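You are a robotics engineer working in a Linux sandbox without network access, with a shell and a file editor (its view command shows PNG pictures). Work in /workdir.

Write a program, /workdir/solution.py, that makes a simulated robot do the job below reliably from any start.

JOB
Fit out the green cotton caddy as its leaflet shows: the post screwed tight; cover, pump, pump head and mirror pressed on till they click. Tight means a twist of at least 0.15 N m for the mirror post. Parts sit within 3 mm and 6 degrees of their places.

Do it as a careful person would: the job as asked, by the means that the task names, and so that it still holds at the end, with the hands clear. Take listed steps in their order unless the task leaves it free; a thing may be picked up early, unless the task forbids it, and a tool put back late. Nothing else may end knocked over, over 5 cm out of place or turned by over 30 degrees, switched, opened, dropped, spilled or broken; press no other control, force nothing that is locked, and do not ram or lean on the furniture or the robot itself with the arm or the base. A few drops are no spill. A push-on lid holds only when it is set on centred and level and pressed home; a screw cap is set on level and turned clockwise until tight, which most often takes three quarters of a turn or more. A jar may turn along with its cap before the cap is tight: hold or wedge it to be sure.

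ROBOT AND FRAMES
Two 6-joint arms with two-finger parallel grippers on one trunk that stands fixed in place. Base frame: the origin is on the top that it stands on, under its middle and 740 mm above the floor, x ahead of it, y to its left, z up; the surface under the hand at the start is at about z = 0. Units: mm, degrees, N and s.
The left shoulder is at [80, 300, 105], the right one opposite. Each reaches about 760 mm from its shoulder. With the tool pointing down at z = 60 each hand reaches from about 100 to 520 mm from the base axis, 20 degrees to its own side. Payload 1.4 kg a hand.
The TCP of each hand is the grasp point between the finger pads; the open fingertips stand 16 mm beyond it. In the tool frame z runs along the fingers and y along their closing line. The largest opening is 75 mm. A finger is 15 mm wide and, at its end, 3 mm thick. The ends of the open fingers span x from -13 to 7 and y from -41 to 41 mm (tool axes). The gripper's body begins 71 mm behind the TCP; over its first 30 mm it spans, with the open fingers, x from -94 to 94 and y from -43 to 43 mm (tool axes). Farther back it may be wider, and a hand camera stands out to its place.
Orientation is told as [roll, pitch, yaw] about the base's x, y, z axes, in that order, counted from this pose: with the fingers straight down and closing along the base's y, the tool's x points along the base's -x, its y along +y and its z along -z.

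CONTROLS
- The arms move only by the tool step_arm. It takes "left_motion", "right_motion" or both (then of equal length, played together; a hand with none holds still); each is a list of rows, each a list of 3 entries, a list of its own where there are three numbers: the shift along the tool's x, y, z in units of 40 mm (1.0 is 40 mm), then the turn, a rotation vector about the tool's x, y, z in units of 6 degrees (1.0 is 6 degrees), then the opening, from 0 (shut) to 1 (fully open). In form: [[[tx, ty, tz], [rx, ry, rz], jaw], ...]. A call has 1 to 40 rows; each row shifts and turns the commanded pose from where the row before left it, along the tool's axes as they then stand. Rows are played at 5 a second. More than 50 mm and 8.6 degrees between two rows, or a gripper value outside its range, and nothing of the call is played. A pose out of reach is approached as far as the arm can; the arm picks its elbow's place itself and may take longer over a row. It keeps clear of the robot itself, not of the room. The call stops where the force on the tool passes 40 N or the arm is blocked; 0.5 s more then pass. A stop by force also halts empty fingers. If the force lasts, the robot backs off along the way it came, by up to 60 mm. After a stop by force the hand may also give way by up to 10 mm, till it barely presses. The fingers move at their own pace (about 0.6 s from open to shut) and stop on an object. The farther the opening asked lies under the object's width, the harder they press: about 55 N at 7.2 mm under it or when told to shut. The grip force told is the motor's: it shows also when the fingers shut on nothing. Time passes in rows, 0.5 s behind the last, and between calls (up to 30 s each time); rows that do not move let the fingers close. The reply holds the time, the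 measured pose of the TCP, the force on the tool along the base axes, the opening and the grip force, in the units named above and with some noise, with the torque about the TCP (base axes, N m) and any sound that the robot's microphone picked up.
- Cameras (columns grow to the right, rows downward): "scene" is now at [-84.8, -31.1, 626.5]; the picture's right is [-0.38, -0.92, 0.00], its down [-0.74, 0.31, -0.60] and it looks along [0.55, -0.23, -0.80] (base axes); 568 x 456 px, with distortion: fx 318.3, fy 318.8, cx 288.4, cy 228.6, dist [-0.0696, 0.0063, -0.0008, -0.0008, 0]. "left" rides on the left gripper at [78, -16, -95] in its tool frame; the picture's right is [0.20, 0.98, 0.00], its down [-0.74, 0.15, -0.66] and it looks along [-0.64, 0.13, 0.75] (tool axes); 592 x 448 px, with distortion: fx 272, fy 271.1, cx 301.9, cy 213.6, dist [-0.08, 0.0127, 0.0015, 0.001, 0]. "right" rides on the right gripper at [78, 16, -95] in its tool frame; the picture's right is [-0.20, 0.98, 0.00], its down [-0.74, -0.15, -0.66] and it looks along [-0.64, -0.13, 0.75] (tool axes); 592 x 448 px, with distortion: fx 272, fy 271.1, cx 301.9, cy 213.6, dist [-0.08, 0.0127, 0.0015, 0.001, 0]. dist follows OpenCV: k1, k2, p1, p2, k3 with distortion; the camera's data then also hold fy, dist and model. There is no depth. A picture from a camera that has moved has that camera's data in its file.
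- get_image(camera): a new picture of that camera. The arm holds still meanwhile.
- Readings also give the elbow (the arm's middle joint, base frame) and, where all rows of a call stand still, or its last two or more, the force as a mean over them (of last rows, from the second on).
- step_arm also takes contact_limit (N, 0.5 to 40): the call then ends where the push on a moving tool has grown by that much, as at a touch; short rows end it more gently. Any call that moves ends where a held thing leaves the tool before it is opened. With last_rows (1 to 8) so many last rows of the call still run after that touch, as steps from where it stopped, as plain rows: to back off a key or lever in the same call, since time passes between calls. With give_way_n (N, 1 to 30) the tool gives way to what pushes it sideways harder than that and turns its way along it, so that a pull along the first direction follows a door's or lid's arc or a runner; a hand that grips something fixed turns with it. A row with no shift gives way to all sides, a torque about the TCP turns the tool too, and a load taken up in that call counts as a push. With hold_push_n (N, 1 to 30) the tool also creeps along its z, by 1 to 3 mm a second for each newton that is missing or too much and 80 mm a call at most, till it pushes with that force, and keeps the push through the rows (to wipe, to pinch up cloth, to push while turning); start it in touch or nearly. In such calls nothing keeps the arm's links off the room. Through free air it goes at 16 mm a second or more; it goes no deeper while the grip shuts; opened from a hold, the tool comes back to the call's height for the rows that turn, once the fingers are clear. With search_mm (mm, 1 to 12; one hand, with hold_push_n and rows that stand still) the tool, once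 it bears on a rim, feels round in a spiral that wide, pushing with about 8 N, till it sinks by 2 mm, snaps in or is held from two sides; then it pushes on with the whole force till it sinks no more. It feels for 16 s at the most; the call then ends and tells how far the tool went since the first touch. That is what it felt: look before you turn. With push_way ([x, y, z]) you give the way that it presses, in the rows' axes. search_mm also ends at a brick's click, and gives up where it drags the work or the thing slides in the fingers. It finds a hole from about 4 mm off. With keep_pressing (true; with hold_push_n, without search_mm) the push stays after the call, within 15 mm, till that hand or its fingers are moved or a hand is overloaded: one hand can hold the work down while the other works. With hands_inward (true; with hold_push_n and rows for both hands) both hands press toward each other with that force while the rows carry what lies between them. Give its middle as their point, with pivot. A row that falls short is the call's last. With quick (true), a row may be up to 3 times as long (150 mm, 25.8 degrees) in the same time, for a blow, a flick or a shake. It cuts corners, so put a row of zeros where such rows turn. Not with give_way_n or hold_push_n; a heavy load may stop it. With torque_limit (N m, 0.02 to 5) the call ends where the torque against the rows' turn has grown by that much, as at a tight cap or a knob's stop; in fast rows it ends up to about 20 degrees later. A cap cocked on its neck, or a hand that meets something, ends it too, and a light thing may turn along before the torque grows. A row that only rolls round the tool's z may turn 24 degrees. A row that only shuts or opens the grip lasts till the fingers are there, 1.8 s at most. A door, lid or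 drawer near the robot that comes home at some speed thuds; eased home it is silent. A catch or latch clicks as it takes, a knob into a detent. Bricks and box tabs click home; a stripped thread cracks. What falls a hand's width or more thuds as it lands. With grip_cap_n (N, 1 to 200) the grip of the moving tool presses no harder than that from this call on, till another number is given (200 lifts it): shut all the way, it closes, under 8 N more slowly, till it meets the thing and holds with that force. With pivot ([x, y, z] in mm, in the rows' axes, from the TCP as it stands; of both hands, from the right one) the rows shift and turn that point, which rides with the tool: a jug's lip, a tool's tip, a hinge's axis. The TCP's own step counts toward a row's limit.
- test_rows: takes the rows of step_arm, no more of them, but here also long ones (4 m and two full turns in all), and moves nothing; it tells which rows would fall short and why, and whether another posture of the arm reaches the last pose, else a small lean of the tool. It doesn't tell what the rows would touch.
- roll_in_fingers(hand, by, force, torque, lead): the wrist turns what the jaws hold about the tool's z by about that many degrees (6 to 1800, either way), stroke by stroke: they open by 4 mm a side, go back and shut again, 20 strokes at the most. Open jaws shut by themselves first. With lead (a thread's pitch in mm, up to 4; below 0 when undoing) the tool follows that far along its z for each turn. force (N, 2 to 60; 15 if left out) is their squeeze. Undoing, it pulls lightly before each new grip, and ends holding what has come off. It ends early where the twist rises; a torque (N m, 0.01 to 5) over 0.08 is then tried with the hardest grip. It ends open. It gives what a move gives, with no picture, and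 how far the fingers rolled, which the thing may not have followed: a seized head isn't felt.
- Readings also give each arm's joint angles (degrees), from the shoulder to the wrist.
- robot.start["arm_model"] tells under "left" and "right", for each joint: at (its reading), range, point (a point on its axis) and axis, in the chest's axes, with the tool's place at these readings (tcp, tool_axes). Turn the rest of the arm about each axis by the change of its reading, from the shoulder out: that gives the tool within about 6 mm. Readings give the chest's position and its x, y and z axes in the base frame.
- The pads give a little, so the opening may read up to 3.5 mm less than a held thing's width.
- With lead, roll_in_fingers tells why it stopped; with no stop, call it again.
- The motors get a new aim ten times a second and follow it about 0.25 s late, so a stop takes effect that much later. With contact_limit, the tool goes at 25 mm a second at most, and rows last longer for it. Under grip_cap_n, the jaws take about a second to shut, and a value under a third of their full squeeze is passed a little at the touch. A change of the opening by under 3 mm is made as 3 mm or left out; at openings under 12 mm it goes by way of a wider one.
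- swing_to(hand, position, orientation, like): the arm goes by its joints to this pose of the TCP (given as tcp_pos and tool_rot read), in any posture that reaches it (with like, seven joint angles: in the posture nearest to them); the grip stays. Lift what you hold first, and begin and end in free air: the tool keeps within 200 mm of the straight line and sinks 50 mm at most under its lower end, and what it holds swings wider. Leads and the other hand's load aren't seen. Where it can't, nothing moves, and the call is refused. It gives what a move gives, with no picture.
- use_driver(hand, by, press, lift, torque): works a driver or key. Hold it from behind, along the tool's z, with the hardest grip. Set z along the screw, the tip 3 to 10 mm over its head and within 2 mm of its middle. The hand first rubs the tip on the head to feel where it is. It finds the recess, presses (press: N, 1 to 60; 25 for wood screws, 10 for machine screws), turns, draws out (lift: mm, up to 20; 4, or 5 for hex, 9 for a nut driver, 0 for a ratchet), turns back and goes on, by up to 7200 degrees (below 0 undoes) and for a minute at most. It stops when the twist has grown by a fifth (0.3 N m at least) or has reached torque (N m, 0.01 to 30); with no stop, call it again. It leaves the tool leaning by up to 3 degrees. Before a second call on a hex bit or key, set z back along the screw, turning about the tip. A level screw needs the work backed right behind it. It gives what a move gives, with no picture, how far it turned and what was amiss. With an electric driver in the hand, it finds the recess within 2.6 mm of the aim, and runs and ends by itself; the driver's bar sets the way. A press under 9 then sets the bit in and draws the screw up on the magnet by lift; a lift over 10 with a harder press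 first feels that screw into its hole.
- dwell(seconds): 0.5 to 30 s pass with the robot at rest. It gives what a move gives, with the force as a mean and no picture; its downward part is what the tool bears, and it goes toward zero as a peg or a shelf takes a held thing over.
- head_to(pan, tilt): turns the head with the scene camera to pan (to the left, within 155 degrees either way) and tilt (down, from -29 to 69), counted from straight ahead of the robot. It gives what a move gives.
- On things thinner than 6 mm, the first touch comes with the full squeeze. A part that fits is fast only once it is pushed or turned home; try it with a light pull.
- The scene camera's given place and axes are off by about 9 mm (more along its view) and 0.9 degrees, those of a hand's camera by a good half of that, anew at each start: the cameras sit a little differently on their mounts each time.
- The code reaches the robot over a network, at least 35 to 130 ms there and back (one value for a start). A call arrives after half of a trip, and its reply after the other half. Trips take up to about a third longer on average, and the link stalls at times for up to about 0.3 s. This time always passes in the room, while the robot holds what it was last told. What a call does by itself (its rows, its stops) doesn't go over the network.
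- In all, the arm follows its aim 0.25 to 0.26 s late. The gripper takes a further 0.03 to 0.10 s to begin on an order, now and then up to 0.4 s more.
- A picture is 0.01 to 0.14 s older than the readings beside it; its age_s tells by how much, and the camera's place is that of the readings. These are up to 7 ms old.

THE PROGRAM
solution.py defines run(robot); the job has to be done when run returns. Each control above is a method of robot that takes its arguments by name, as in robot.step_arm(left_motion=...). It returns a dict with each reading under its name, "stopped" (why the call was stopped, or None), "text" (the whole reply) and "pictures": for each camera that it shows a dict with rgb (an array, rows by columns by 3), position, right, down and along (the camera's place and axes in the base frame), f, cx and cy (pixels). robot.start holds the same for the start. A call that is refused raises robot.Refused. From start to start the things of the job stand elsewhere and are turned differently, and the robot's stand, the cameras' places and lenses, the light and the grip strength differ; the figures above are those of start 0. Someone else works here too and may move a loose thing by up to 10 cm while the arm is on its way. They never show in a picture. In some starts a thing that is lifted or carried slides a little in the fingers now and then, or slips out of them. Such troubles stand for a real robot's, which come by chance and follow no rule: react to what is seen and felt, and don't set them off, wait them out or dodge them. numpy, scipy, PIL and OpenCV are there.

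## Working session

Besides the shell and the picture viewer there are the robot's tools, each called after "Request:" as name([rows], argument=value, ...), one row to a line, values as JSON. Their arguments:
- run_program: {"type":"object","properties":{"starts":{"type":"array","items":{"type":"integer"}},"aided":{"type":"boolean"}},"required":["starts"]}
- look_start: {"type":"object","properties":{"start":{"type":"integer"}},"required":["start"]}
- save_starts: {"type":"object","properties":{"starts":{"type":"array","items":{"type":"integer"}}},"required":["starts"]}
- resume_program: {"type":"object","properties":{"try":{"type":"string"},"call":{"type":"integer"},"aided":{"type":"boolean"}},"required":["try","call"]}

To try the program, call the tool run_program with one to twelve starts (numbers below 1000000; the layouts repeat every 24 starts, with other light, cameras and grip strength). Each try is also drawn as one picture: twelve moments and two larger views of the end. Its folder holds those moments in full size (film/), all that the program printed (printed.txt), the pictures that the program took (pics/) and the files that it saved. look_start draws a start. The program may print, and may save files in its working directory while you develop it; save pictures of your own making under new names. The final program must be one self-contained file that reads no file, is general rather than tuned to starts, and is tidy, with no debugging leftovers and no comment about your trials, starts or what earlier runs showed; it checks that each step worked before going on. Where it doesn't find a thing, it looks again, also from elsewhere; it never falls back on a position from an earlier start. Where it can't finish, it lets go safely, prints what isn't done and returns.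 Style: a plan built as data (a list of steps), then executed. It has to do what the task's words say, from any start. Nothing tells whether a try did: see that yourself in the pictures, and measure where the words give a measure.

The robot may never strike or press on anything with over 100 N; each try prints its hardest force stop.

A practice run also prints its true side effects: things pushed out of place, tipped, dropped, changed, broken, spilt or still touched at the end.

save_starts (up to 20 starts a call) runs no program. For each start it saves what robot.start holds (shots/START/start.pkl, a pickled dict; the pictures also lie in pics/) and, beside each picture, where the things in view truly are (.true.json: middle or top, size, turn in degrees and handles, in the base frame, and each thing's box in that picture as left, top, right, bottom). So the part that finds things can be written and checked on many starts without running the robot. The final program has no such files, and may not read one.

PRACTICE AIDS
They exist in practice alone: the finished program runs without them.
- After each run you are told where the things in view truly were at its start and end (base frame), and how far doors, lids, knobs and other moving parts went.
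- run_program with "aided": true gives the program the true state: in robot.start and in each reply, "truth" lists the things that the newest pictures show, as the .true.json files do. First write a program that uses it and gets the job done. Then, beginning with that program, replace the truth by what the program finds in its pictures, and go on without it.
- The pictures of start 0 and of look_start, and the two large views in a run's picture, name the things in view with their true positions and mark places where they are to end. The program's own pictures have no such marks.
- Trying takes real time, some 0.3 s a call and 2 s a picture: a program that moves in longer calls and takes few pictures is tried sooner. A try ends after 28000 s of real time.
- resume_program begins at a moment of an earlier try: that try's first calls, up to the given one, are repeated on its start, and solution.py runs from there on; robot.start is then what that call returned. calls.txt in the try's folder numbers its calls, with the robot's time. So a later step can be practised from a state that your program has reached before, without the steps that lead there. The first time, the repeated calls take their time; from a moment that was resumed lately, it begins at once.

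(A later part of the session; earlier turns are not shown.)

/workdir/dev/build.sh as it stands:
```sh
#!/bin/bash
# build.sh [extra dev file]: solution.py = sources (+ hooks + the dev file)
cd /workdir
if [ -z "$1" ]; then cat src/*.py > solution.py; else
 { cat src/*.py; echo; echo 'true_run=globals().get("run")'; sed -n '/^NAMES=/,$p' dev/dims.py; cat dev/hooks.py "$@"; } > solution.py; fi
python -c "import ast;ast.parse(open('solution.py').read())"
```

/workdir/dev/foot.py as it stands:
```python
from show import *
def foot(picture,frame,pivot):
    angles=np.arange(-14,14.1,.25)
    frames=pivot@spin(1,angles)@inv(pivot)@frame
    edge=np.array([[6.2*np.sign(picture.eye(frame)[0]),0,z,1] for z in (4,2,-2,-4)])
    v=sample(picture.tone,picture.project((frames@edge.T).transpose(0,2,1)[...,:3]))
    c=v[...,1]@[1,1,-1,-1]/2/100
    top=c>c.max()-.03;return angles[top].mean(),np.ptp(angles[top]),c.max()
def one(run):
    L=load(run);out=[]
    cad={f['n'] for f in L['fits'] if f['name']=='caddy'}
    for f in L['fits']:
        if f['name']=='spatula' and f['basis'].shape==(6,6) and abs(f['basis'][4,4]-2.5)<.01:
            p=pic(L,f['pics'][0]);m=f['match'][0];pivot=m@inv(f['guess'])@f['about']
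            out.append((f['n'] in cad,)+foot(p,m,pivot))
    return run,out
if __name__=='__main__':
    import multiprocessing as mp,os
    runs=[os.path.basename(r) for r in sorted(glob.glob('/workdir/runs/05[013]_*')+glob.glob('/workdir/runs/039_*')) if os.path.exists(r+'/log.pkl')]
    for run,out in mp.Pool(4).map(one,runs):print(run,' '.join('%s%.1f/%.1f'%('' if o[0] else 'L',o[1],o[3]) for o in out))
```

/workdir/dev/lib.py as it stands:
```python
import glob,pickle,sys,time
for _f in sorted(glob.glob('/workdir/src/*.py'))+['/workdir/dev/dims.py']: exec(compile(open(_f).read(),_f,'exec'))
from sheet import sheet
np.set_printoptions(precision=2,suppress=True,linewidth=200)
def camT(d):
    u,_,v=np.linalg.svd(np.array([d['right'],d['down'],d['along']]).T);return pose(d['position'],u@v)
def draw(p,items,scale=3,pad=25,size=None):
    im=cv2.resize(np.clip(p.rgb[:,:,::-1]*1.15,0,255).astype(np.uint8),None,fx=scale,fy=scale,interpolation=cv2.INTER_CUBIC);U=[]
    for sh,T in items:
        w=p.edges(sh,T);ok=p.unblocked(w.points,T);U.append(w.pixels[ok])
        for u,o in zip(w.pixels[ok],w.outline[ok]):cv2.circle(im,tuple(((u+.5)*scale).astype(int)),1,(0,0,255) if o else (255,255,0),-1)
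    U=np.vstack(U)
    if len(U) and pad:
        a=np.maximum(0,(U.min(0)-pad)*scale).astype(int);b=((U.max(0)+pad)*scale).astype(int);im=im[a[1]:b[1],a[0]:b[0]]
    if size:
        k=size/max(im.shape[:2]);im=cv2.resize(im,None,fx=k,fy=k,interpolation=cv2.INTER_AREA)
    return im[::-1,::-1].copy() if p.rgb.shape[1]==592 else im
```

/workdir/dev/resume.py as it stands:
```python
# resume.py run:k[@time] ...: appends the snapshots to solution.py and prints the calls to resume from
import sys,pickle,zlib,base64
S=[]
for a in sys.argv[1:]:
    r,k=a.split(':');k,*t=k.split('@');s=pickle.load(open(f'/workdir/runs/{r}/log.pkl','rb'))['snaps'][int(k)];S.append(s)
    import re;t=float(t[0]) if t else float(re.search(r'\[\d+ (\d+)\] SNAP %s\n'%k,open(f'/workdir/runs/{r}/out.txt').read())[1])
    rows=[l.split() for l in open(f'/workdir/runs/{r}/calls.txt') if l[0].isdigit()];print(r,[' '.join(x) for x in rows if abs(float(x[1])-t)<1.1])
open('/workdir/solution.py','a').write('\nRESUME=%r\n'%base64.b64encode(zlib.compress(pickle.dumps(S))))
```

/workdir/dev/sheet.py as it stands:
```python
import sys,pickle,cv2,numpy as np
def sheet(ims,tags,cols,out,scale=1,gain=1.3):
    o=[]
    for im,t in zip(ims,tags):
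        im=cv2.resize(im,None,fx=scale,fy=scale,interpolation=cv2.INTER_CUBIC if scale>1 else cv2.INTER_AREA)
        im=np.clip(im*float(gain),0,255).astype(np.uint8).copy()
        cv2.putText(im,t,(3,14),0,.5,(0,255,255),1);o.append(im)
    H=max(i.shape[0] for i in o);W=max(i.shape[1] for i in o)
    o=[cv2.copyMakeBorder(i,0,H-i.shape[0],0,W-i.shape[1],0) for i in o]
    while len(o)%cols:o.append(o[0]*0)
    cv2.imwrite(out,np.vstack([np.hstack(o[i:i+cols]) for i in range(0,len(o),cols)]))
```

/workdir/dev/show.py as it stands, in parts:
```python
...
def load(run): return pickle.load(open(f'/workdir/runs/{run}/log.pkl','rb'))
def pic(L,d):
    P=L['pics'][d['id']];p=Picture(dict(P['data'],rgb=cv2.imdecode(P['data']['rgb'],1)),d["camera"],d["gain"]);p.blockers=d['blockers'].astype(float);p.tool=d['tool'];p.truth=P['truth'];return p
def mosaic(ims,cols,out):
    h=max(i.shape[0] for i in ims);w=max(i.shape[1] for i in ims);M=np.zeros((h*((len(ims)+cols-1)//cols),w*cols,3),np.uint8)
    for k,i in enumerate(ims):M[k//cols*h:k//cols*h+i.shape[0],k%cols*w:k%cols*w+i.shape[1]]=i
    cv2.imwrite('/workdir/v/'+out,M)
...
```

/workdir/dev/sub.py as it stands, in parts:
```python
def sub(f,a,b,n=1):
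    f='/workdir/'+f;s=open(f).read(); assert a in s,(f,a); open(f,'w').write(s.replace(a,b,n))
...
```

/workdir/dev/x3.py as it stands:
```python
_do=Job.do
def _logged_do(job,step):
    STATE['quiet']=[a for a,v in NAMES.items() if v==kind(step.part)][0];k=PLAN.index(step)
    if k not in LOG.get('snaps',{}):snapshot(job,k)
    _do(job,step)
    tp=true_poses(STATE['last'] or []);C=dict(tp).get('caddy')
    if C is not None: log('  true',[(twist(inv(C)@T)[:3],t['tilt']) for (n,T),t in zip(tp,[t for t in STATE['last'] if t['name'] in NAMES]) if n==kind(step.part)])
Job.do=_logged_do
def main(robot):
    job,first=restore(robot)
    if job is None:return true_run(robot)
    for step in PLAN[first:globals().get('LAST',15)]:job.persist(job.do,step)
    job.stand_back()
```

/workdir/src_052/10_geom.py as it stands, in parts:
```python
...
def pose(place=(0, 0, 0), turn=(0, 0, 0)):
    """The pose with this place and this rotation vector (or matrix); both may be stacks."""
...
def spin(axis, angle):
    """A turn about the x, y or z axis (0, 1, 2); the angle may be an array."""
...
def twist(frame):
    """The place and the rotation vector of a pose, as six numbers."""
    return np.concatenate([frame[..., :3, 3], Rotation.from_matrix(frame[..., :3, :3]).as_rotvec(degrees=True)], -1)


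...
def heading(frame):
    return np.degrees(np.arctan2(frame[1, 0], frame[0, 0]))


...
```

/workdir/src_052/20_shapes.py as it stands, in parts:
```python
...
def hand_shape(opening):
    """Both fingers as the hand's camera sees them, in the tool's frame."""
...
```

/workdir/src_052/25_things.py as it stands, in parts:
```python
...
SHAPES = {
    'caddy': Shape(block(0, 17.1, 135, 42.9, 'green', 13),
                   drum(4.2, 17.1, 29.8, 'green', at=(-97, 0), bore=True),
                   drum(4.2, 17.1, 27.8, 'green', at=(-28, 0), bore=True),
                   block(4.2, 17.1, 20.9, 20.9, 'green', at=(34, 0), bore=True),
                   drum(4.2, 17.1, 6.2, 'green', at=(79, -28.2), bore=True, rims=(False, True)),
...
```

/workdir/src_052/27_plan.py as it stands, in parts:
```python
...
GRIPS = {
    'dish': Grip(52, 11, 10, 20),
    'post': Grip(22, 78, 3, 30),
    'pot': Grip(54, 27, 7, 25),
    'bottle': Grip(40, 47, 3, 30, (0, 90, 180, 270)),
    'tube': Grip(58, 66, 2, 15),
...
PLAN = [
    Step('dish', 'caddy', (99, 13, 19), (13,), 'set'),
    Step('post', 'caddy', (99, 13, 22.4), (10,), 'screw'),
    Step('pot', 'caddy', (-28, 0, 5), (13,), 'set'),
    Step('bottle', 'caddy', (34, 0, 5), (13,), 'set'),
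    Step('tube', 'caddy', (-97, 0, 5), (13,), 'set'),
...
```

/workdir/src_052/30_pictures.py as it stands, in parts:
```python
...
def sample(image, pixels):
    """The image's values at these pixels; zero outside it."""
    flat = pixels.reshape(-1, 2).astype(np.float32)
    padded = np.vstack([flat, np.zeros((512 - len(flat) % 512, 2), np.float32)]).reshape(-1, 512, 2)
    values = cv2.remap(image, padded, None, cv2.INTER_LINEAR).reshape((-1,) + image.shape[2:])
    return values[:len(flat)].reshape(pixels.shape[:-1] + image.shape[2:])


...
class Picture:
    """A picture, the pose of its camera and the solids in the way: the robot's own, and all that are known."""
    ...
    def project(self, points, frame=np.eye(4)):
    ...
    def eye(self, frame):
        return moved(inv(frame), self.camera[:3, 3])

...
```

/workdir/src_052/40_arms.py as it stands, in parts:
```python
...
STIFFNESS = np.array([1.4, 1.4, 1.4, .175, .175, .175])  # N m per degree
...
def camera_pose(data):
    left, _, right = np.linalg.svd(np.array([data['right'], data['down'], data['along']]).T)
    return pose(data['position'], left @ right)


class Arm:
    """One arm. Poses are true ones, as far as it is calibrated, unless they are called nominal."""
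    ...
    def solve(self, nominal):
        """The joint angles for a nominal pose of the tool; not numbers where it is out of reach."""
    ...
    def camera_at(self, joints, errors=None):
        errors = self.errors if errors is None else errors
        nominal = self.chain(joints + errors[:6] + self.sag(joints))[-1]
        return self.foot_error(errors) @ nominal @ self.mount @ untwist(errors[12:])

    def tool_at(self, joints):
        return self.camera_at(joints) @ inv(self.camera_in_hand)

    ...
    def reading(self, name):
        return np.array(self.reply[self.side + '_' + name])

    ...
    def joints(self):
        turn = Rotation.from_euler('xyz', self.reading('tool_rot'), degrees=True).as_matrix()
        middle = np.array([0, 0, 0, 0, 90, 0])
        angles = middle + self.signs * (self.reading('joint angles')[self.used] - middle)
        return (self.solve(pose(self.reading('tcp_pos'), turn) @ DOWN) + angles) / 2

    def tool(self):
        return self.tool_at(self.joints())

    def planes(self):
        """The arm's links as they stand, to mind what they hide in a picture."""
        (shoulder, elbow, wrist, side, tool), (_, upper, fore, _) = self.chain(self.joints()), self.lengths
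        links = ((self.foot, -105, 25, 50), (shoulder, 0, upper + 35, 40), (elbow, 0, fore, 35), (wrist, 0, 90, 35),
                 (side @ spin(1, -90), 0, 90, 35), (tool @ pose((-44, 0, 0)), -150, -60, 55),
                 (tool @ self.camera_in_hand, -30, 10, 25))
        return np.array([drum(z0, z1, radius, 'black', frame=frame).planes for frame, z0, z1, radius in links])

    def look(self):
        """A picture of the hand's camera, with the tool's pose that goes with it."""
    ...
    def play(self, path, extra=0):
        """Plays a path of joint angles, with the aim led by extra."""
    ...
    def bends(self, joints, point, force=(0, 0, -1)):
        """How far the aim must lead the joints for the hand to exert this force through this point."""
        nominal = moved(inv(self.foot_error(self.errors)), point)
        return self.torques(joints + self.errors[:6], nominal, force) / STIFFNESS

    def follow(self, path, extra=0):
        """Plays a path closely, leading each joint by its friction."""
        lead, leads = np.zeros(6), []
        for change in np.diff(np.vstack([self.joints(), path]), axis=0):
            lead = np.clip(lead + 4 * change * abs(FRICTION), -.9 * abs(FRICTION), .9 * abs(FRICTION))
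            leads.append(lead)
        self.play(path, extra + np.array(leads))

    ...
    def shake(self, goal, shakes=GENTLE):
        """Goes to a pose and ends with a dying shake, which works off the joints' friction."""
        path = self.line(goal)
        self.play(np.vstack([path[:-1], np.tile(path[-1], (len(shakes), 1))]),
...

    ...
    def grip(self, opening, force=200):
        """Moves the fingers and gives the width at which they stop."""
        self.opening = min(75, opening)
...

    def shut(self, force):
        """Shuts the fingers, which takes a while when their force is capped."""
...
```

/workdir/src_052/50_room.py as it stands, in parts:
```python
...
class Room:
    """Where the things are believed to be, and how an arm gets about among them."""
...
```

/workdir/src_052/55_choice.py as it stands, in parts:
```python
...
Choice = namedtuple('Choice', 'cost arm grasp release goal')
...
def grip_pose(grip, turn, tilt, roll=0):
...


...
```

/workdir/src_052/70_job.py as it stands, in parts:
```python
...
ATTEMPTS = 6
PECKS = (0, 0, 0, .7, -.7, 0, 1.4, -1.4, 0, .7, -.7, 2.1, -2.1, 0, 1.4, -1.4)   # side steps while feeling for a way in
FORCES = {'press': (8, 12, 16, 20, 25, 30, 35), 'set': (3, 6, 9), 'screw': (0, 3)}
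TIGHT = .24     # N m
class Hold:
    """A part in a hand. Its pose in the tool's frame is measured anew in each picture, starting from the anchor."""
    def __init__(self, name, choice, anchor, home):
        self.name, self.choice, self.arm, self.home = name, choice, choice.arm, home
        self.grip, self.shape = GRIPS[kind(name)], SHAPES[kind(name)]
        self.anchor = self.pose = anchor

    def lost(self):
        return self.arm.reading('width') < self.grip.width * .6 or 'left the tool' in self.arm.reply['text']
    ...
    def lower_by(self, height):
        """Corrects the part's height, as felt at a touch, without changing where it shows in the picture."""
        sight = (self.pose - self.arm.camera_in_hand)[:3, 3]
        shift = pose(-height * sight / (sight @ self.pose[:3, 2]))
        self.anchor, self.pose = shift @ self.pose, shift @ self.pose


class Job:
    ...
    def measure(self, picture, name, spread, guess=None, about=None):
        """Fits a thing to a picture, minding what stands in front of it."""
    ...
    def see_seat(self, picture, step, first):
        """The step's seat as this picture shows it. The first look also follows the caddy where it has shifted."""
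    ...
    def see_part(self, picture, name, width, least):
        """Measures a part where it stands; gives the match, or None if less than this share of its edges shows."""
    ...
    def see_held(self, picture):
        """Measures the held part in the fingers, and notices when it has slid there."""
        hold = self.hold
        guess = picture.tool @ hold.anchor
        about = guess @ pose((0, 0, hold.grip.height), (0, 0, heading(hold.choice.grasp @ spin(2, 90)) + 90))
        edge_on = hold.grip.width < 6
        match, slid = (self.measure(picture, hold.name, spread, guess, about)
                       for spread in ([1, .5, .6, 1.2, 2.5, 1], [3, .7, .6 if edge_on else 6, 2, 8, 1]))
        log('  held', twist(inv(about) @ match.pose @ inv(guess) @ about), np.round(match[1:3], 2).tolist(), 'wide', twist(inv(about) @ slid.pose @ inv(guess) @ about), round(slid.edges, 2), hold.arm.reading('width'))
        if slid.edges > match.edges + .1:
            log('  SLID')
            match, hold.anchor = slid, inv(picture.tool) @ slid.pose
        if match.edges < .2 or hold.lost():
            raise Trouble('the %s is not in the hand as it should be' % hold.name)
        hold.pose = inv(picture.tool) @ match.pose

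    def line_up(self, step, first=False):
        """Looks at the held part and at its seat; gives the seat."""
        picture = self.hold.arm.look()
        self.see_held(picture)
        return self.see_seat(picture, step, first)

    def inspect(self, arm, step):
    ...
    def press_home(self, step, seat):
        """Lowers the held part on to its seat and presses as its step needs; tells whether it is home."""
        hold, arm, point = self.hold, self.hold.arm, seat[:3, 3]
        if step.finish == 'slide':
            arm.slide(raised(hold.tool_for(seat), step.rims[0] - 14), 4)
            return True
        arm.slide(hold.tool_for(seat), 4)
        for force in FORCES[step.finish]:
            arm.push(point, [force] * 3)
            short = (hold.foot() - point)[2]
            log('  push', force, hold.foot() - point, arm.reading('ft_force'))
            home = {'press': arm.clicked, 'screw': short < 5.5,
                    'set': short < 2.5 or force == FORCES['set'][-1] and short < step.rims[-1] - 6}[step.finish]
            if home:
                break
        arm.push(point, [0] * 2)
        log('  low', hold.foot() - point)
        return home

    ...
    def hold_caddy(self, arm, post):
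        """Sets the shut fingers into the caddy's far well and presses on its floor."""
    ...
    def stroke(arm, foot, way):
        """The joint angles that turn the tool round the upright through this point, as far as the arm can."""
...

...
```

```bash
cd /workdir/dev; cat > replay.py <<'EOF'
# offline replay of saved pictures with the calibration of a logged run
from show import *
import json
def log(*a):print(*a)
import lib;lib.log=log
def job_from(run,k):
    st=pickle.loads(load(run)['snaps'][k]);job=Job.__new__(Job);job.__dict__.update(st['job']);job.room=Room();job.room.__dict__.update(st['room']);job.arms={}
    for s,d in st['arms'].items():A=job.arms[s]=Arm.__new__(Arm);A.__dict__.update(d)
    return job
def saved(job,run,name,width):
    arm=job.arms[name.split('_')[1]];d=json.load(open(f'/workdir/runs/{run}/pics/{name}.json'));d['rgb']=cv2.imread(f'/workdir/runs/{run}/pics/{name}.png')[:,:,::-1].copy()
    arm.reply={arm.side+'_width':width,'text':''};joints=arm.solve(camera_pose(d)@inv(arm.mount))
    p=Picture(d,arm.camera_at(joints),np.median(arm.gains,0));p.tool=arm.tool_at(joints);p.own=hand_shape(width).planes@inv(p.tool);return p
EOF
cat > r131.py <<'EOF'
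from replay import *
from foot import foot
job=job_from('053_start131',12);arm=job.arms['right'];R='052_start131';step=PLAN[12];name='spatula';grip=GRIPS[name]
P=lambda n,w:saved(job,R,'%d_right'%n,w)
job.see_part(P(641,16),name,5,.31);above=job.see_part(P(643,16),name,1.5,.4);p=P(645,16);m=job.see_part(p,name,1.5,.4)
held=inv(p.tool)@job.room.poses[name];g=min((grip_pose(grip,t,10) for t in (0,180)),key=lambda g:norm(twist(held@g)))
print(twist(held@g))
job.hold=Hold(name,Choice(0,arm,g,g,None),pose((0,-(held@[0,0,grip.height,1])[1],0))@held,job.room.poses.pop(name))
job.see_held(P(650,3.3));ims=[]
for k,n in enumerate((654,656,659,662,665,668,696)):
    p=P(n,3.3);job.see_held(p);seat=job.see_seat(p,step,k==0);F=p.tool@job.hold.pose
    print(n,'foot',(inv(seat)@F)[:3,3],foot(p,F,F@pose((0,0,72))@spin(2,heading(g@spin(2,90))+90)))
    if k:job.hold.lower_by(np.clip(.7*((inv(seat)@F)[2,3]-15),0,3)*(k>1))
    p.blockers=p.own;im=draw(p,[(SHAPES[name],F),(SHAPES['caddy'],job.room.poses['caddy'])],5,0);ims.append(im[190*5:350*5,225*5:295*5])
mosaic(ims[:4],4,'s.png')
EOF
python r131.py 2>&1 | cut -c1-170
```

```text
  part spatula [-0.01  1.01 -0.04 -1.33 -0.51 -0.14] [0.8, 1.0, 0.0, 67.0, 0.67]
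  part spatula [ 0.25  0.05  0.03 -0.23 -0.23  0.1 ] [0.72, 0.99, 0.0, 60.0, 0.57]
  part spatula [-0.21  0.98 -0.14  0.97  0.07  0.16] [0.54, 0.9, 0.0, 39.0, 0.3]
[-0.22  0.09 -1.08 -0.81 -0.14  0.75]
  held [-0.   -0.22 -0.07  0.54  0.23 -0.15] [0.71, 0.62] wide [-1.21 -0.04  0.04  1.82 10.14 -0.19] 0.69 3.3
  held [ 0.03 -0.29 -0.11  0.79 -0.02 -0.02] [0.76, 0.67] wide [ 0.13 -0.33 -0.07  0.82  0.01  0.04] 0.76 3.3
  caddy [-2.28  0.58  0.37  0.05  0.02  0.09] [0.65, 0.31, 0.0, 170.0, 0.31]
654 foot [ 4.87  0.68 32.  ] (np.float64(0.0), np.float64(1.0), np.float64(0.3576956367492676))
  held [ 0.09 -0.3  -0.12  0.84 -0.07  0.14] [0.69, 0.63] wide [-0.63 -0.26 -0.01  1.15  2.68  0.52] 0.72 3.3
  caddy [-0.01  0.85  0.47  0.06  0.05 -0.24] [0.62, 0.22, 0.02, 173.0, 0.31]
656 foot [ 1.95 -1.95 18.43] (np.float64(-0.375), np.float64(1.75), np.float64(0.2802944564819336))
  held [-0.62 -0.    0.19  0.37  2.87  0.42] [0.76, 0.72] wide [ 1.92 -0.27 -0.11  0.61  5.39  0.18] 0.76 3.3
  caddy [-0.28  0.39  0.1   0.03 -0.01 -0.06] [0.64, 0.26, 0.02, 171.0, 0.3]
659 foot [ 0.74 -0.42 15.72] (np.float64(-3.125), np.float64(1.25), np.float64(0.33833314418792726))
  held [-0.03 -0.03  0.02 -0.12 -0.82  0.34] [0.73, 0.71] wide [-0.47  0.01  0.02 -0.01  0.2   0.49] 0.73 3.3
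  caddy [-0.17  0.6   0.24  0.05  0.01 -0.06] [0.63, 0.23, 0.05, 165.0, 0.29]
662 foot [ 2.59 -1.25 15.79] (np.float64(-2.375), np.float64(1.25), np.float64(0.34048779964447023))
  held [-0.15  0.02  0.06 -0.03 -0.21  0.11] [0.75, 0.71] wide [-0.25  0.03  0.   -0.03 -0.2   0.15] 0.75 3.3
  caddy [ 0.08  0.89  0.19  0.04 -0.01 -0.13] [0.64, 0.26, 0.08, 170.0, 0.3]
665 foot [ 0.83 -0.44 14.78] (np.float64(-2.375), np.float64(1.25), np.float64(0.31728133201599124))
  held [-0.25  0.    0.07  0.15  0.58  0.18] [0.75, 0.72] wide [-0.68  0.04  0.03  0.25  1.45  0.37] 0.75 3.3
  caddy [-0.39  0.29  0.32  0.04  0.01 -0.04] [0.63, 0.29, 0.0, 164.0, 0.29]
668 foot [ 1.59 -1.   15.32] (np.float64(-3.375), np.float64(1.25), np.float64(0.3489289951324463))
  held [ 0.01  0.02 -0.01 -0.11 -0.59 -0.01] [0.75, 0.7] wide [ 1.26 -0.14 -0.07  0.31  3.07  0.09] 0.75 3.3
  caddy [ 0.4   1.01  0.3   0.04 -0.01 -0.21] [0.62, 0.31, 0.08, 174.0, 0.31]
696 foot [-1.07  0.72 14.72] (np.float64(-2.625), np.float64(1.25), np.float64(0.32890140533447265))
```

View /workdir/v/s.png

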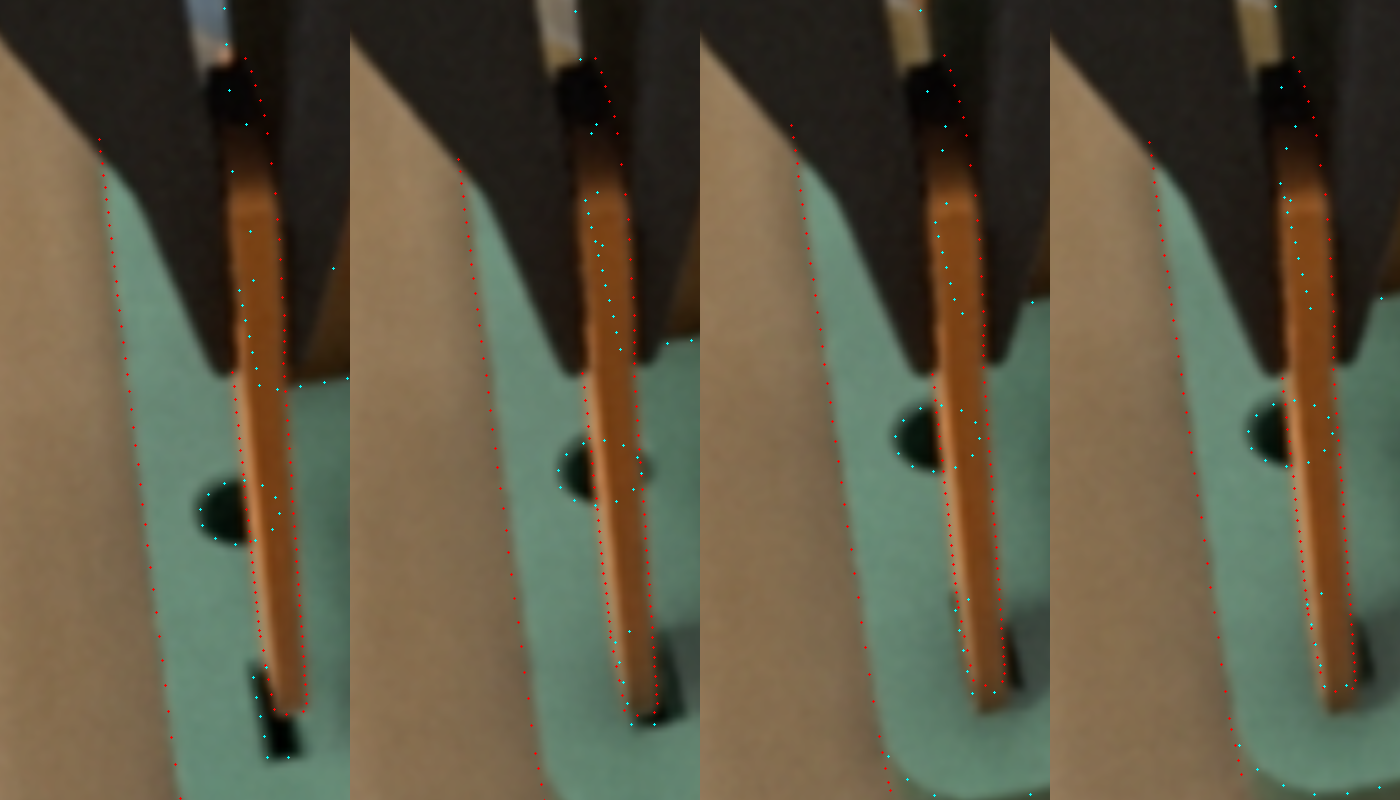

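```bash
cd /workdir/dev; sed -i 's/c=v\[...,1\]/c=v[...,2]/' foot.py; python foot.py | cut -c1-70 | paste - - | column -t -s$'\t'; python r131.py | grep foot | cut -c1-100
```

```text
654 foot [ 4.87  0.68 32.  ] (np.float64(0.0), np.float64(1.0), np.float64(0.2508816748857498))
656 foot [ 1.95 -1.95 18.43] (np.float64(0.25), np.float64(1.5), np.float64(0.16646047592163085))
659 foot [ 0.74 -0.42 15.72] (np.float64(-2.875), np.float64(1.75), np.float64(0.17759231567382813))
662 foot [ 2.59 -1.25 15.79] (np.float64(-2.125), np.float64(1.75), np.float64(0.18226161003112792))
665 foot [ 0.83 -0.44 14.78] (np.float64(-2.0), np.float64(2.0), np.float64(0.17091147661209105))
668 foot [ 1.59 -1.   15.32] (np.float64(-3.0), np.float64(2.0), np.float64(0.17739396333694457))
696 foot [-1.07  0.72 14.72] (np.float64(-2.375), np.float64(1.75), np.float64(0.17328164935112))bash: column: command not found
```

```bash
cd /workdir/dev; python foot.py | sed 's/_start/:/; s/ L[^ ]*//' | cut -c1-60 | paste - -
```

```text
039:82 0.1/0.3 0.4/0.2 5.4/0.1	039:83 0.1/0.3 -0.1/0.2 2.0/0.1
039:84 0.0/0.2 0.5/0.2 0.4/0.2 3.9/0.1	039:85 0.2/0.2 0.4/0.2 0.5/0.1 3.9/0.1
039:86 0.1/0.2 0.1/0.2 4.0/0.1	039:87 0.5/0.2 2.0/0.1 7.4/0.0
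039:88 0.2/0.2 0.2/0.2 2.1/0.1	039:89 -0.1/0.2 0.8/0.1 4.5/0.1
039:90 0.1/0.3 0.2/0.2 1.5/0.1	039:91 -0.1/0.3 0.2/0.2 0.2/0.2 3.1/0.1
039:96 0.1/0.2 0.0/0.2 5.4/0.1	039:97 0.2/0.2 0.2/0.2 7.1/0.1
050:100 0.1/0.2 0.2/0.2 8.2/0.1	050:101 0.5/0.2 0.1/0.2 7.1/0.1
050:102 0.4/0.2 0.4/0.2 4.8/0.1	050:103 0.1/0.3 0.2/0.2 4.4/0.1
050:104 0.0/0.2 0.2/0.2 2.4/0.1	050:105 0.0/0.2 0.0/0.2 -0.1/0.1 -0.4/0.2 3.2/0.1
050:106 0.0/0.2 0.2/0.2 4.1/0.1	050:107 0.0/0.2 -1.2/0.2 3.0/0.1
050:108 0.1/0.2 0.4/0.2 8.4/0.1	050:109 0.0/0.2 0.5/0.2 5.5/0.1
050:98 0.1/0.2 0.1/0.2 0.5/0.2 2.9/0.1	050:99 -0.1/0.2 0.1/0.2 3.1/0.1
051:110 -0.1/0.3 0.0/0.2 3.6/0.1	051:111 1.0/0.2 0.5/0.2 7.3/0.1
051:112 0.0/0.3 0.2/0.2 4.1/0.1	051:113 6.1/0.2 1.0/0.2 3.8/0.2 7.4/0.1
051:114 0.0/0.2 0.2/0.2 2.1/0.1	051:120 0.4/0.2 0.1/0.2 6.9/0.1
051:121 0.1/0.2 0.1/0.2 3.4/0.1	051:122 0.2/0.2 0.2/0.2 0.2/0.2 -0.1/0.2 3.9/0.1
051:123 0.2/0.2 -0.1/0.2 4.9/0.1	051:124 0.2/0.2 0.1/0.2 0.2/0.2 2.9/0.1
051:125 0.1/0.2 0.2/0.2 7.9/0.1	053:127 0.5/0.2 0.1/0.2 -2.0/0.2 0.5/0.1
053:131 0.1/0.3 1.1/0.2 0.6/0.2 4.6/0.1	053:132 0.2/0.3 0.1/0.2 4.8/0.2
053:21 0.1/0.3 0.1/0.3 3.1/0.2	
```

```bash
cd /workdir/dev; cat > f2.py <<'EOF'
from foot import *
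ims=[]
for run,ks in (('051_start113',(0,1,2)),('053_start127',(2,)),('039_start87',(0,1)),('050_start107',(1,))):
    L=load(run);cad={f['n'] for f in L['fits'] if f['name']=='caddy'}
    F=[f for f in L['fits'] if f['name']=='spatula' and f['basis'].shape==(6,6) and abs(f['basis'][4,4]-2.5)<.01 and f['n'] in cad]
    for k in ks:
        f=F[k];p=pic(L,f['pics'][0]);m=f['match'][0];pivot=m@inv(f['guess'])@f['about'];a=foot(p,m,pivot)[0]
        im=draw(p,[(SHAPES['spatula'],pivot@spin(1,a)@inv(pivot)@m)],4,0);u=np.array([592,448])-p.project(np.zeros(3),m);x,y=(u*4).astype(int)
        ims.append(im[max(0,y-560):y+100,x-100:x+100])
mosaic(ims,7,'s.png')
EOF
python f2.py
```

```text
(no output)
```

View /workdir/v/s.png

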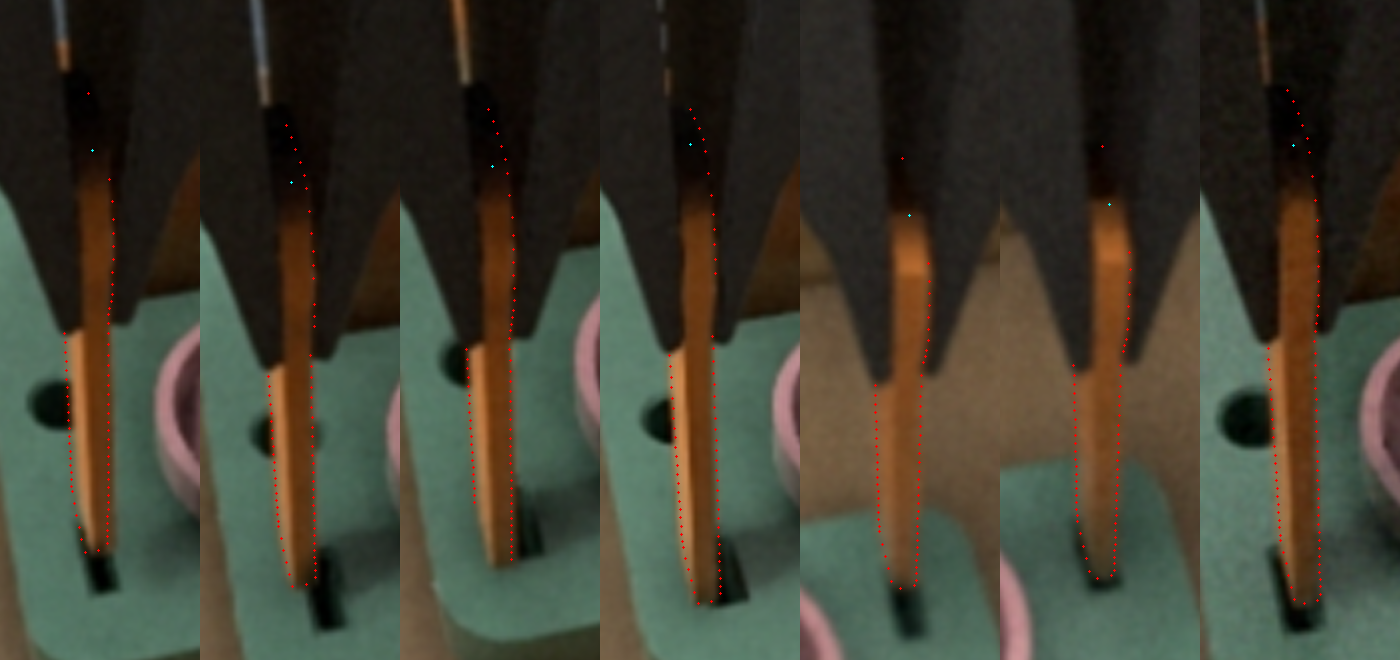

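```bash
cd /workdir; python - <<'EOF'
exec(open('/workdir/dev/sub.py').read())
f='src/70_job.py'
sub(f,"""        self.anchor = self.pose = anchor
""","""        self.anchor = self.pose = anchor
        self.edge_on = self.grip.width < 6
""")
sub(f,"""        self.anchor, self.pose = shift @ self.pose, shift @ self.pose
""","""        self.anchor = self.pose = shift @ self.pose

    def pitch_to_foot(self, picture):
        \"\"\"Turns a part that shows edge-on about the grip, till its foot is where its colour ends in the picture.\"\"\"
        pivot, angles = pose((0, 0, self.grip.height)), np.arange(-14, 14.1, .2)
        poses = self.pose @ pivot @ spin(1, angles) @ inv(pivot)
        near = self.shape.solids[0].low[1] * np.sign(picture.eye(picture.tool @ self.pose)[0])
        marks = np.stack([poses @ [near, 0, z, 1] for z in (3, 1.5, -1.5, -3)], 1)[..., :3]
        yellow = sample(picture.tone, picture.project(marks, picture.tool))[..., 2]
        self.anchor = self.pose = poses[np.argmax(yellow @ [1, 1, -1, -1] - abs(angles) / 2)]
""")
sub(f,"""        edge_on = hold.grip.width < 6
        match, slid = (self.measure(picture, hold.name, spread, guess, about)
                       for spread in ([1, .5, .6, 1.2, 2.5, 1], [3, .7, .6 if edge_on else 6, 2, 8, 1]))
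""","""        spreads = np.array([[1, .5, .6, 1.2, 2.5, 1], [3, .7, 6, 2, 8, 1]])
        spreads[:, [0, 2, 4]] *= not hold.edge_on
        match, slid = (self.measure(picture, hold.name, spread, guess, about) for spread in spreads)
""")
sub(f,"""        picture = self.hold.arm.look()
        self.see_held(picture)
        return self.see_seat(picture, step, first)
""","""        hold, picture = self.hold, self.hold.arm.look()
        self.see_held(picture)
        seat = self.see_seat(picture, step, first)
        if hold.edge_on and (hold.foot() - seat[:3, 3])[2] > step.rims[0] - 2:
            log('  foot before', hold.foot() - seat[:3, 3])
            hold.pitch_to_foot(picture)
            self.see_held(picture)
        return seat
""")
sub(f,"'screw': short < 5.5,","'screw': short < 7.5,")
sub(f,"PECKS = (0, 0, 0, .7, -.7, 0, 1.4, -1.4, 0, .7, -.7, 2.1, -2.1, 0, 1.4, -1.4)   # side steps while feeling for a way in",
"# The side steps while feeling for a way in.\nPECKS = (0, 0, 0, .7, -.7, 0, 1.4, -1.4, 0, .7, -.7, 2.1, -2.1, 0, 1.4, -1.4, 3, -3, 2.1, -2.1, 4, -4, 3, -3)")
EOF
cat > dev/margins.py <<'EOF'
import re,glob,sys,numpy as np,collections as C
S=C.defaultdict(lambda:C.defaultdict(list))
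num=lambda s:[float(x) for x in re.findall(r'-?\d+\.?\d*',s)]
files=[f for p in sys.argv[1:] for f in sorted(glob.glob('/workdir/runs/%s_*/out.txt'%p))]
for f in files:
    part=None;run=f.split('/')[3].replace('_start',':');prev=None
    def add(k,v):S[k][part].append((v,run))
    L=[re.sub(r'^\[\d+ \d+\] *','',l.rstrip()) for l in open(f)]
    for i,l in enumerate(L):
        if l.startswith('STEP'):part=l.split()[1]
        elif l.startswith('held'):n=num(l);add('held edges',-max(n[6],n[14]))
        elif l.startswith('caddy'):n=num(l);add('caddy edges',-n[6]);add('caddy seen',-n[9])
        elif l.startswith('host'):n=num(l);add('host edges',-n[6])
        elif l.startswith('at '):add('pecks',num(l)[1])
        elif l.startswith('push') and L[i+1].startswith('low'):n=num(l);add('force',n[0]);add('short',n[3])
        elif l.startswith('seated'):n=num(l);add('seated z',n[2]);add('seated e+c',-round(n[6]+n[7],2))
        elif l.startswith('turn'):
            n=num(l);last=not any(x.startswith('turn') for x in L[i+1:i+3]);add('twist last' if last else 'twist free',-n[2] if last else n[2])
        elif l.startswith('grasp off') and L[i+1].startswith('width'):add('grasp off',round(np.linalg.norm(num(l)[:3]),1))
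print(len(files),'runs')
for k,d in S.items():print(k+':',' '.join('%s %s'%(p[:4],'/'.join('%g'%abs(v) for v,_ in sorted(x)[-3:])) for p,x in d.items()))
EOF
python dev/margins.py 037 039 050 051 053
```

```text
51 runs
grasp off: dish 2.8/2.9/3 post 2.4/2.6/2.7 pot 2.9/4.5/5.3 bott 2.9/2.9/3.2 tube 2.9/2.9/2.9 pads 2.9/3.6/4.1 bund 3/3/3.5 pump 2.9/2.9/3 cove 2.8/2.9/4 head 2.9/2.9/3 lid 2.9/2.9/2.9 spat 2.8/2.9/2.9 brus 2.8/2.9/3 mirr 2.9/2.9/3
held edges: dish 0.43/0.43/0.41 post 0.51/0.49/0.47 pot 0.51/0.51/0.48 bott 0.35/0.34/0.34 tube 0.68/0.67/0.66 pads 0.55/0.54/0.54 bund 0.44/0.43/0.43 pump 0.3/0.29/0.27 cove 0.63/0.62/0.6 head 0.39/0.38/0.32 lid 0.6/0.6/0.56 spat 0.58/0.56/0.54 brus 0.54/0.52/0.5 mirr 0.44/0.43/0.43
caddy edges: dish 0.59/0.59/0.57 post 0.61/0.6/0.59 pot 0.58/0.58/0.57 bott 0.66/0.65/0.65 tube 0.41/0.41/0.4 pads 0.43/0.4/0.4 bund 0.43/0.42/0.4 pump 0.45/0.44/0.44 cove 0.41/0.4/0.4 head 0.45/0.44/0.41 lid 0.44/0.43/0.43 spat 0.6/0.56/0.53 brus 0.42/0.41/0.4 mirr 0.56/0.55/0.55
caddy seen: dish 332/329/326 post 266/265/252 pot 346/327/312 bott 174/171/169 tube 294/291/273 pads 158/156/148 bund 184/181/167 pump 189/184/178 cove 177/176/157 head 206/198/191 lid 185/160/126 spat 137/129/114 brus 256/252/246 mirr 61/61/59
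pecks: dish 2/2/3 post 3/3/4 pot 2/2/2 bott 1/2/2 tube 1/1/1 pads 1/1/2 bund 2/2/2 pump 3/4/5 cove 2/2/3 head 3/4/5 lid 1/2/3 spat 2/3/3 brus 2/2/3 mirr 14/15/16
force: dish 3/3/3 post 0/0/0 pot 3/3/3 bott 3/3/3 tube 3/3/3 bund 3/3/3 pump 20/20/20 cove 16/16/16 head 12/12/12 lid 3/3/3 spat 3/3/3 brus 3/3/3 mirr 20/20/20
short: dish 0.4/0.5/0.7 post 4.8/5.3/5.3 pot 0.3/0.3/1.8 bott 0.5/0.6/1.6 tube 0.4/0.6/0.6 bund 0.8/1/1.1 pump 0.5/0.1/0.3 cove 0.2/0.2/0 head 0.6/0.6/0.4 lid 0.2/0.2/0.1 spat 1.9/2.1/2.2 brus 1.1/1.4/1.9 mirr 1.2/1.2/1.3
seated z: dish 0.2/0.2/0.4 pot 0.2/0.2/0.3 bott 1.1/0.8/0.7 tube 0.8/1/1.1 pads 0.3/0.3/0.1 bund 2.1/2.2/3 lid 0.2/0.2/0.3 spat 0.5/0.5/1.6 brus 1.5/1.5/1.6
seated e+c: dish 1.3/1.3/1.3 pot 1.02/1/0.99 bott 1.04/0.97/0.97 tube 1.31/1.3/1.22 pads 1.41/1.4/1.38 bund 0.84/0.77/0.76 lid 1.49/1.45/1.39 spat 1.15/1.14/1.05 brus 1.35/1.34/1.32
twist free: post 0.22/0.23/0.23
twist last: post 0.25/0.24/0.24
host edges: pads 0.5/0.49/0.45 bund 0.5/0.49/0.48 pump 0.36/0.35/0.34 cove 0.3/0.28/0.27 head 0.59/0.58/0.58 lid 0.61/0.6/0.6 mirr 0.49/0.48/0.47
```

```bash
cd /workdir; for f in $(grep -lE "at 10 (1[0-9]|[6-9]) " runs/0{37,39,50,51,53}*/out.txt); do echo $f; awk '/STEP mirror/{f=1} f' $f | grep -E "STEP|at 10|push|SLID|TROUB|SAYS" | cut -c1-110 | head -24; done; python - <<'EOF'
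import re,glob
for f in sorted(glob.glob('/workdir/runs/03[79]_*/out.txt')+glob.glob('/workdir/runs/05[013]_*/out.txt')):
    t=open(f).read();v=[float(x) for x in re.findall(r'twist (\S+)',t)]
    if v and (max(v[:-1])>.17 or v[-1]<.27):print(f.split('/')[3],len(v),v[-4:],'max early',max(v[:-3]),re.findall(r'true \[\(array\(\[(.*?)\]',t)[1])
EOF
```

```text
runs/050_start107/out.txt
[618 1036] STEP mirror right tilt 15 cost 2.9 goal [ 268.  -165.   109.4] 0
[637 1061]   at 10 0 [ 0.6  0.4 15.1]
[640 1065]   at 10 1 [-0.3  0.2 10.9] bias [-1.4 -0.7  0. ] [2.5 0.8 6.8]
[643 1069]   at 10 2 [-2.4 -0.  10.7] bias [-1.3 -1.3  0. ] [0.6 1.4 5.6]
[646 1074]   at 10 3 [-0.1 -1.4 10.8] bias [-0.9 -1.1  0. ] [2.4 0.5 9.2]
[649 1078]   at 10 4 [-1.  -0.4 10.7] bias [-1.3 -0.7  0. ] [2.  1.5 6.3]
[652 1082]   at 10 5 [-1.4  0.8 10.9] bias [-1.6 -0.5  0. ] [2.2 0.1 7.8]
[655 1086]   at 10 6 [-2.1  1.1 10.7] bias [-1.2 -0.9  0. ] [2.1 1.2 6.3]
[658 1090]   at 10 7 [-3.2 -0.1 10.7] bias [-1.  -1.3  0. ] [0.3 1.4 4.5]
[661 1094]   at 10 8 [ 0.5 -0.9 10.9] bias [-1.6 -1.2  0. ] [1.5 0.6 5.5]
[664 1098]   at 10 9 [-1.2 -0.4 11.1] bias [-1.1 -1.3  0. ] [1.3 2.3 7. ]
[667 1102]   at 10 10 [-1.3 -0.5 10.7] bias [-1.4 -1.2  0. ] [1.9 1.2 8.8]
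[670 1106]   at 10 11 [-1.1 -0.7 10.5] bias [-0.7 -1.8  0. ] [1.1 2.  6.6]
[673 1111]   at 10 12 [-1.6 -2.1 10.9] bias [-1.4 -1.   0. ] [1.6 0.8 6.1]
[676 1115]   at 10 13 [ 1.6 -0.1 10.7] bias [-0.5 -0.4  0. ] [1.6 1.4 6.8]
[679 1120]   at 10 14 [-1.  -0.  10.7] bias [-0.9  0.   0. ] [2.2 0.7 6.8]
[682 1124]   at 10 15 [-2.   0.4 10.8] bias [-1.1 -0.2  0. ] [3.9 0.7 6.8]
[685 1128]   at 10 16 [-0.1  0.5 10.8] bias [-1.8 -0.9  0. ] [3.  0.1 7.5]
[685 1128] TROUBLE the mirror does not go in
[698 1153] STEP mirror right tilt 15 cost 3.0 goal [ 268.  -165.   109.4] 0
[713 1178]   at 10 0 [-1.1  0.1 13.9]
[716 1182]   at 10 1 [-0.3 -0.1  3.9] bias [-0.1 -0.3  0. ] [3.  2.8 2.8]
[718 1185]   push 8 [-0.3 -0.7  2.7] [ 0.6  2.7 10.4]
[719 1186]   push 12 [-0.5 -0.8  2.4] [-2.   1.  11.8]
037_start66 25 [0.03, 0.01, 0.02, 0.24] max early 0.1 99.6, 12.5, 27. 
037_start74 26 [0.03, -0.01, 0.12, 0.26] max early 0.07 98.8, 12.8, 27. 
037_start75 26 [0.02, 0.03, 0.23, 0.3] max early 0.11 99.3, 13. , 27. 
037_start79 25 [0.08, 0.11, 0.18, 0.37] max early 0.13 98.5, 12.2, 27. 
037_start81 26 [0.02, -0.07, 0.21, 0.27] max early 0.13 99.5, 11.5, 27. 
039_start84 25 [0.1, 0.07, 0.12, 0.28] max early 0.18 99.2, 12.9, 27. 
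039_start85 26 [-0.0, -0.05, 0.18, 0.26] max early 0.14 98.1, 13.3, 27. 
039_start88 25 [0.07, 0.05, 0.14, 0.38] max early 0.19 98.8, 13.3, 27. 
050_start102 26 [0.01, 0.06, 0.21, 0.28] max early 0.16 99.1, 13.4, 27. 
050_start106 25 [0.13, 0.19, 0.16, 0.43] max early 0.16 99.5, 12.4, 27. 
050_start107 26 [-0.01, -0.07, 0.21, 0.49] max early 0.07 98. , 14.1, 27. 
050_start108 25 [0.08, 0.13, 0.14, 0.25] max early 0.22 99.3, 12.2, 27. 
050_start98 26 [0.04, 0.06, 0.21, 0.57] max early 0.1 99.8, 11.8, 27. 
051_start110 25 [0.08, 0.1, 0.13, 0.25] max early 0.1 98.5, 13.6, 27. 
051_start111 25 [0.03, -0.01, -0.17, 0.26] max early 0.1 98.7, 11.5, 27. 
051_start121 25 [0.08, 0.14, 0.09, 0.24] max early 0.18 99.2, 13.7, 27. 
051_start122 26 [0.05, 0.11, 0.11, 0.26] max early 0.13 99.8, 11.8, 27. 
051_start124 29 [0.16, 0.23, 0.09, 0.28] max early 0.22 98.4, 11.3, 27. 
053_start127 25 [0.08, 0.08, 0.0, 0.26] max early 0.12 99.5, 12.2, 27. 
053_start131 25 [0.09, 0.11, 0.22, 0.26] max early 0.2 99. , 14.2, 27. 
053_start21 25 [0.11, 0.07, 0.04, 0.25] max early 0.15 100.1,  12.5,  27. 
```

```bash
cd /workdir; awk '/STEP mirror/{f=1} f' runs/050_start107/out.txt | grep -E "held|host|grasp off|width" | cut -c1-130 | sed -n '1,10p;38,50p'; cd dev; python show.py 050_start107 640:mirror:post 664:mirror:post 713:mirror:post 716:mirror:post; cd ..; cat > dev/x9.py <<'EOF'
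LAST=2
def _screw(self):
    arm, foot = self.hold.arm, self.hold.home[:3, 3]
    self.hold_caddy(arm.twin, foot);over=0;out=[]
    for k in range(14):
        path = self.stroke(arm, foot, 1)
        for part in np.array_split(path, 1 + len(path) // 11):
            part = np.vstack([part, part[-1:]])
            arm.follow(part, 3 * arm.bends(part, foot))
            tw=(arm.target - arm.joints())[5] * STIFFNESS[5];txt='%.2f'%tw
            if k>=5:
                self.robot.get_image(camera='right');T={t['name']:t for t in STATE['last']}
                txt+='(%s,%s)'%(T.get('mirror post',{}).get('yaw'),T.get('caddy base',{}).get('yaw'))
            out.append(txt);over+=tw>TIGHT or over>0
            if over>=7:return log('TWISTS',' '.join(out))
        out.append('|')
        arm.play(arm.joints()[None]);arm.grip(40);arm.follow(self.stroke(arm, foot, -1));arm.shake(arm.tool_at(arm.target));out.append('w%.1f/%.0f'%(arm.shut(45),arm.reading('grip_force')))
Job.screw=_screw
EOF
dev/build.sh dev/x3.py dev/x9.py; python dev/resume.py 050_start108:1 051_start124:1 051_start121:1 037_start66:1
```

```text
[628 1048]   grasp off [-1.8  1.5 -0.2 -0.2 -0.3  0. ]
[631 1051]   width 62.5 51.7
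[633 1052]   held [-0.4  0.1  0.   1.6 -0.7 -0.1] [0.5, 0.21] wide [-0.5  0.1 -0.1  1.8 -0.8 -0.1] 0.5 62.5
[635 1058]   held [-0.9  0.2  1.9  0.1 -1.3 -0.1] [0.53, 0.54] wide [-0.4  0.1  2.2  1.1 -0.7  0. ] 0.54 62.4
[635 1058]   host [-0.5  0.1  0.1 -0.1  0.   0. ] [0.64, 0.96, 0.0, 148.0, 0.87]
[637 1061]   held [-0.9  0.2  1.9  0.  -1.2 -0.1] [0.54, 0.53] wide [-0.4  0.1  2.3  0.2 -0.5  0. ] 0.55 62.4
[637 1061]   host [-0.5  0.   0.1 -0.2 -0.   0. ] [0.7, 0.97, 0.02, 143.0, 0.78]
[640 1065]   held [-0.9  0.1  1.9 -0.2 -1.3  0. ] [0.54, 0.49] wide [-0.4  0.1  2.2 -0.1 -0.6  0.1] 0.55 62.4
[640 1065]   host [-0.5  0.1  0.2 -0.3  0.1 -0. ] [0.68, 0.96, 0.01, 131.0, 0.7]
[643 1069]   held [ 0.6 -0.1  0.7  0.   0.3 -0.1] [0.54, 0.49] wide [ 0.9 -0.1  0.9  0.7  0.5 -0. ] 0.54 62.4
[685 1128]   held [ 0.4 -0.1  0.5  0.1  0.   0.1] [0.54, 0.53] wide [ 0.7 -0.1  0.7  0.3  0.3  0.1] 0.54 62.4
[685 1128]   host [-0.5  0.2  0.2 -0.2  0.  -0. ] [0.7, 0.96, 0.01, 132.0, 0.71]
[689 1139]   held [ 0.4 -0.1  0.6 -0.1 -0.  -0.1] [0.48, 0.19] wide [ 0.7 -0.1  0.8 -0.2  0.3 -0. ] 0.48 62.4
[705 1165]   grasp off [ 1.2  0.2  0.7 -0.1  0.4  0. ]
[707 1168]   width 62.5 51.7
[709 1169]   held [-0.3  0.  -0.2  0.4 -0.6  0.1] [0.49, 0.2] wide [-0.4  0.1 -0.3  0.4 -0.7  0.1] 0.49 62.5
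[711 1175]   held [-0.2  0.  -0.2  0.2 -0.6  0.1] [0.59, 0.61] wide [-0.3  0.  -0.3  0.3 -0.7  0.1] 0.59 62.5
[711 1175]   host [-0.6  0.1  0.1 -0.1  0.1 -0. ] [0.66, 0.96, 0.01, 147.0, 0.85]
[713 1178]   held [-0.1  0.  -0.1  0.3 -0.6  0.1] [0.56, 0.56] wide [-0.2  0.  -0.2  0.3 -0.7  0.1] 0.56 62.5
[713 1178]   host [-0.5  0.2  0.2 -0.2  0.  -0. ] [0.69, 0.98, 0.01, 130.0, 0.72]
[716 1182]   held [-0.2  0.  -0.1  0.4 -0.6  0.1] [0.55, 0.52] wide [-0.3  0.  -0.2  0.5 -0.7  0.1] 0.55 62.5
[716 1182]   host [-0.5  0.1  0.1 -0.1 -0.1  0. ] [0.73, 0.96, 0.0, 125.0, 0.66]
050_start108 ['122 257.7 s step_arm', '123 257.8 s get_image']
051_start124 ['115 247.9 s step_arm', '116 248.0 s get_image']
051_start121 ['155 242.8 s step_arm', '156 242.9 s get_image', '157 243.7 s test_rows', '158 243.8 s test_rows', '159 243.9 s test_rows', '160 243.9 s test_rows', '161 244.0 s test_rows']
037_start66 ['122 263.0 s step_arm', '123 263.1 s get_image', '124 264.0 s test_rows']
```

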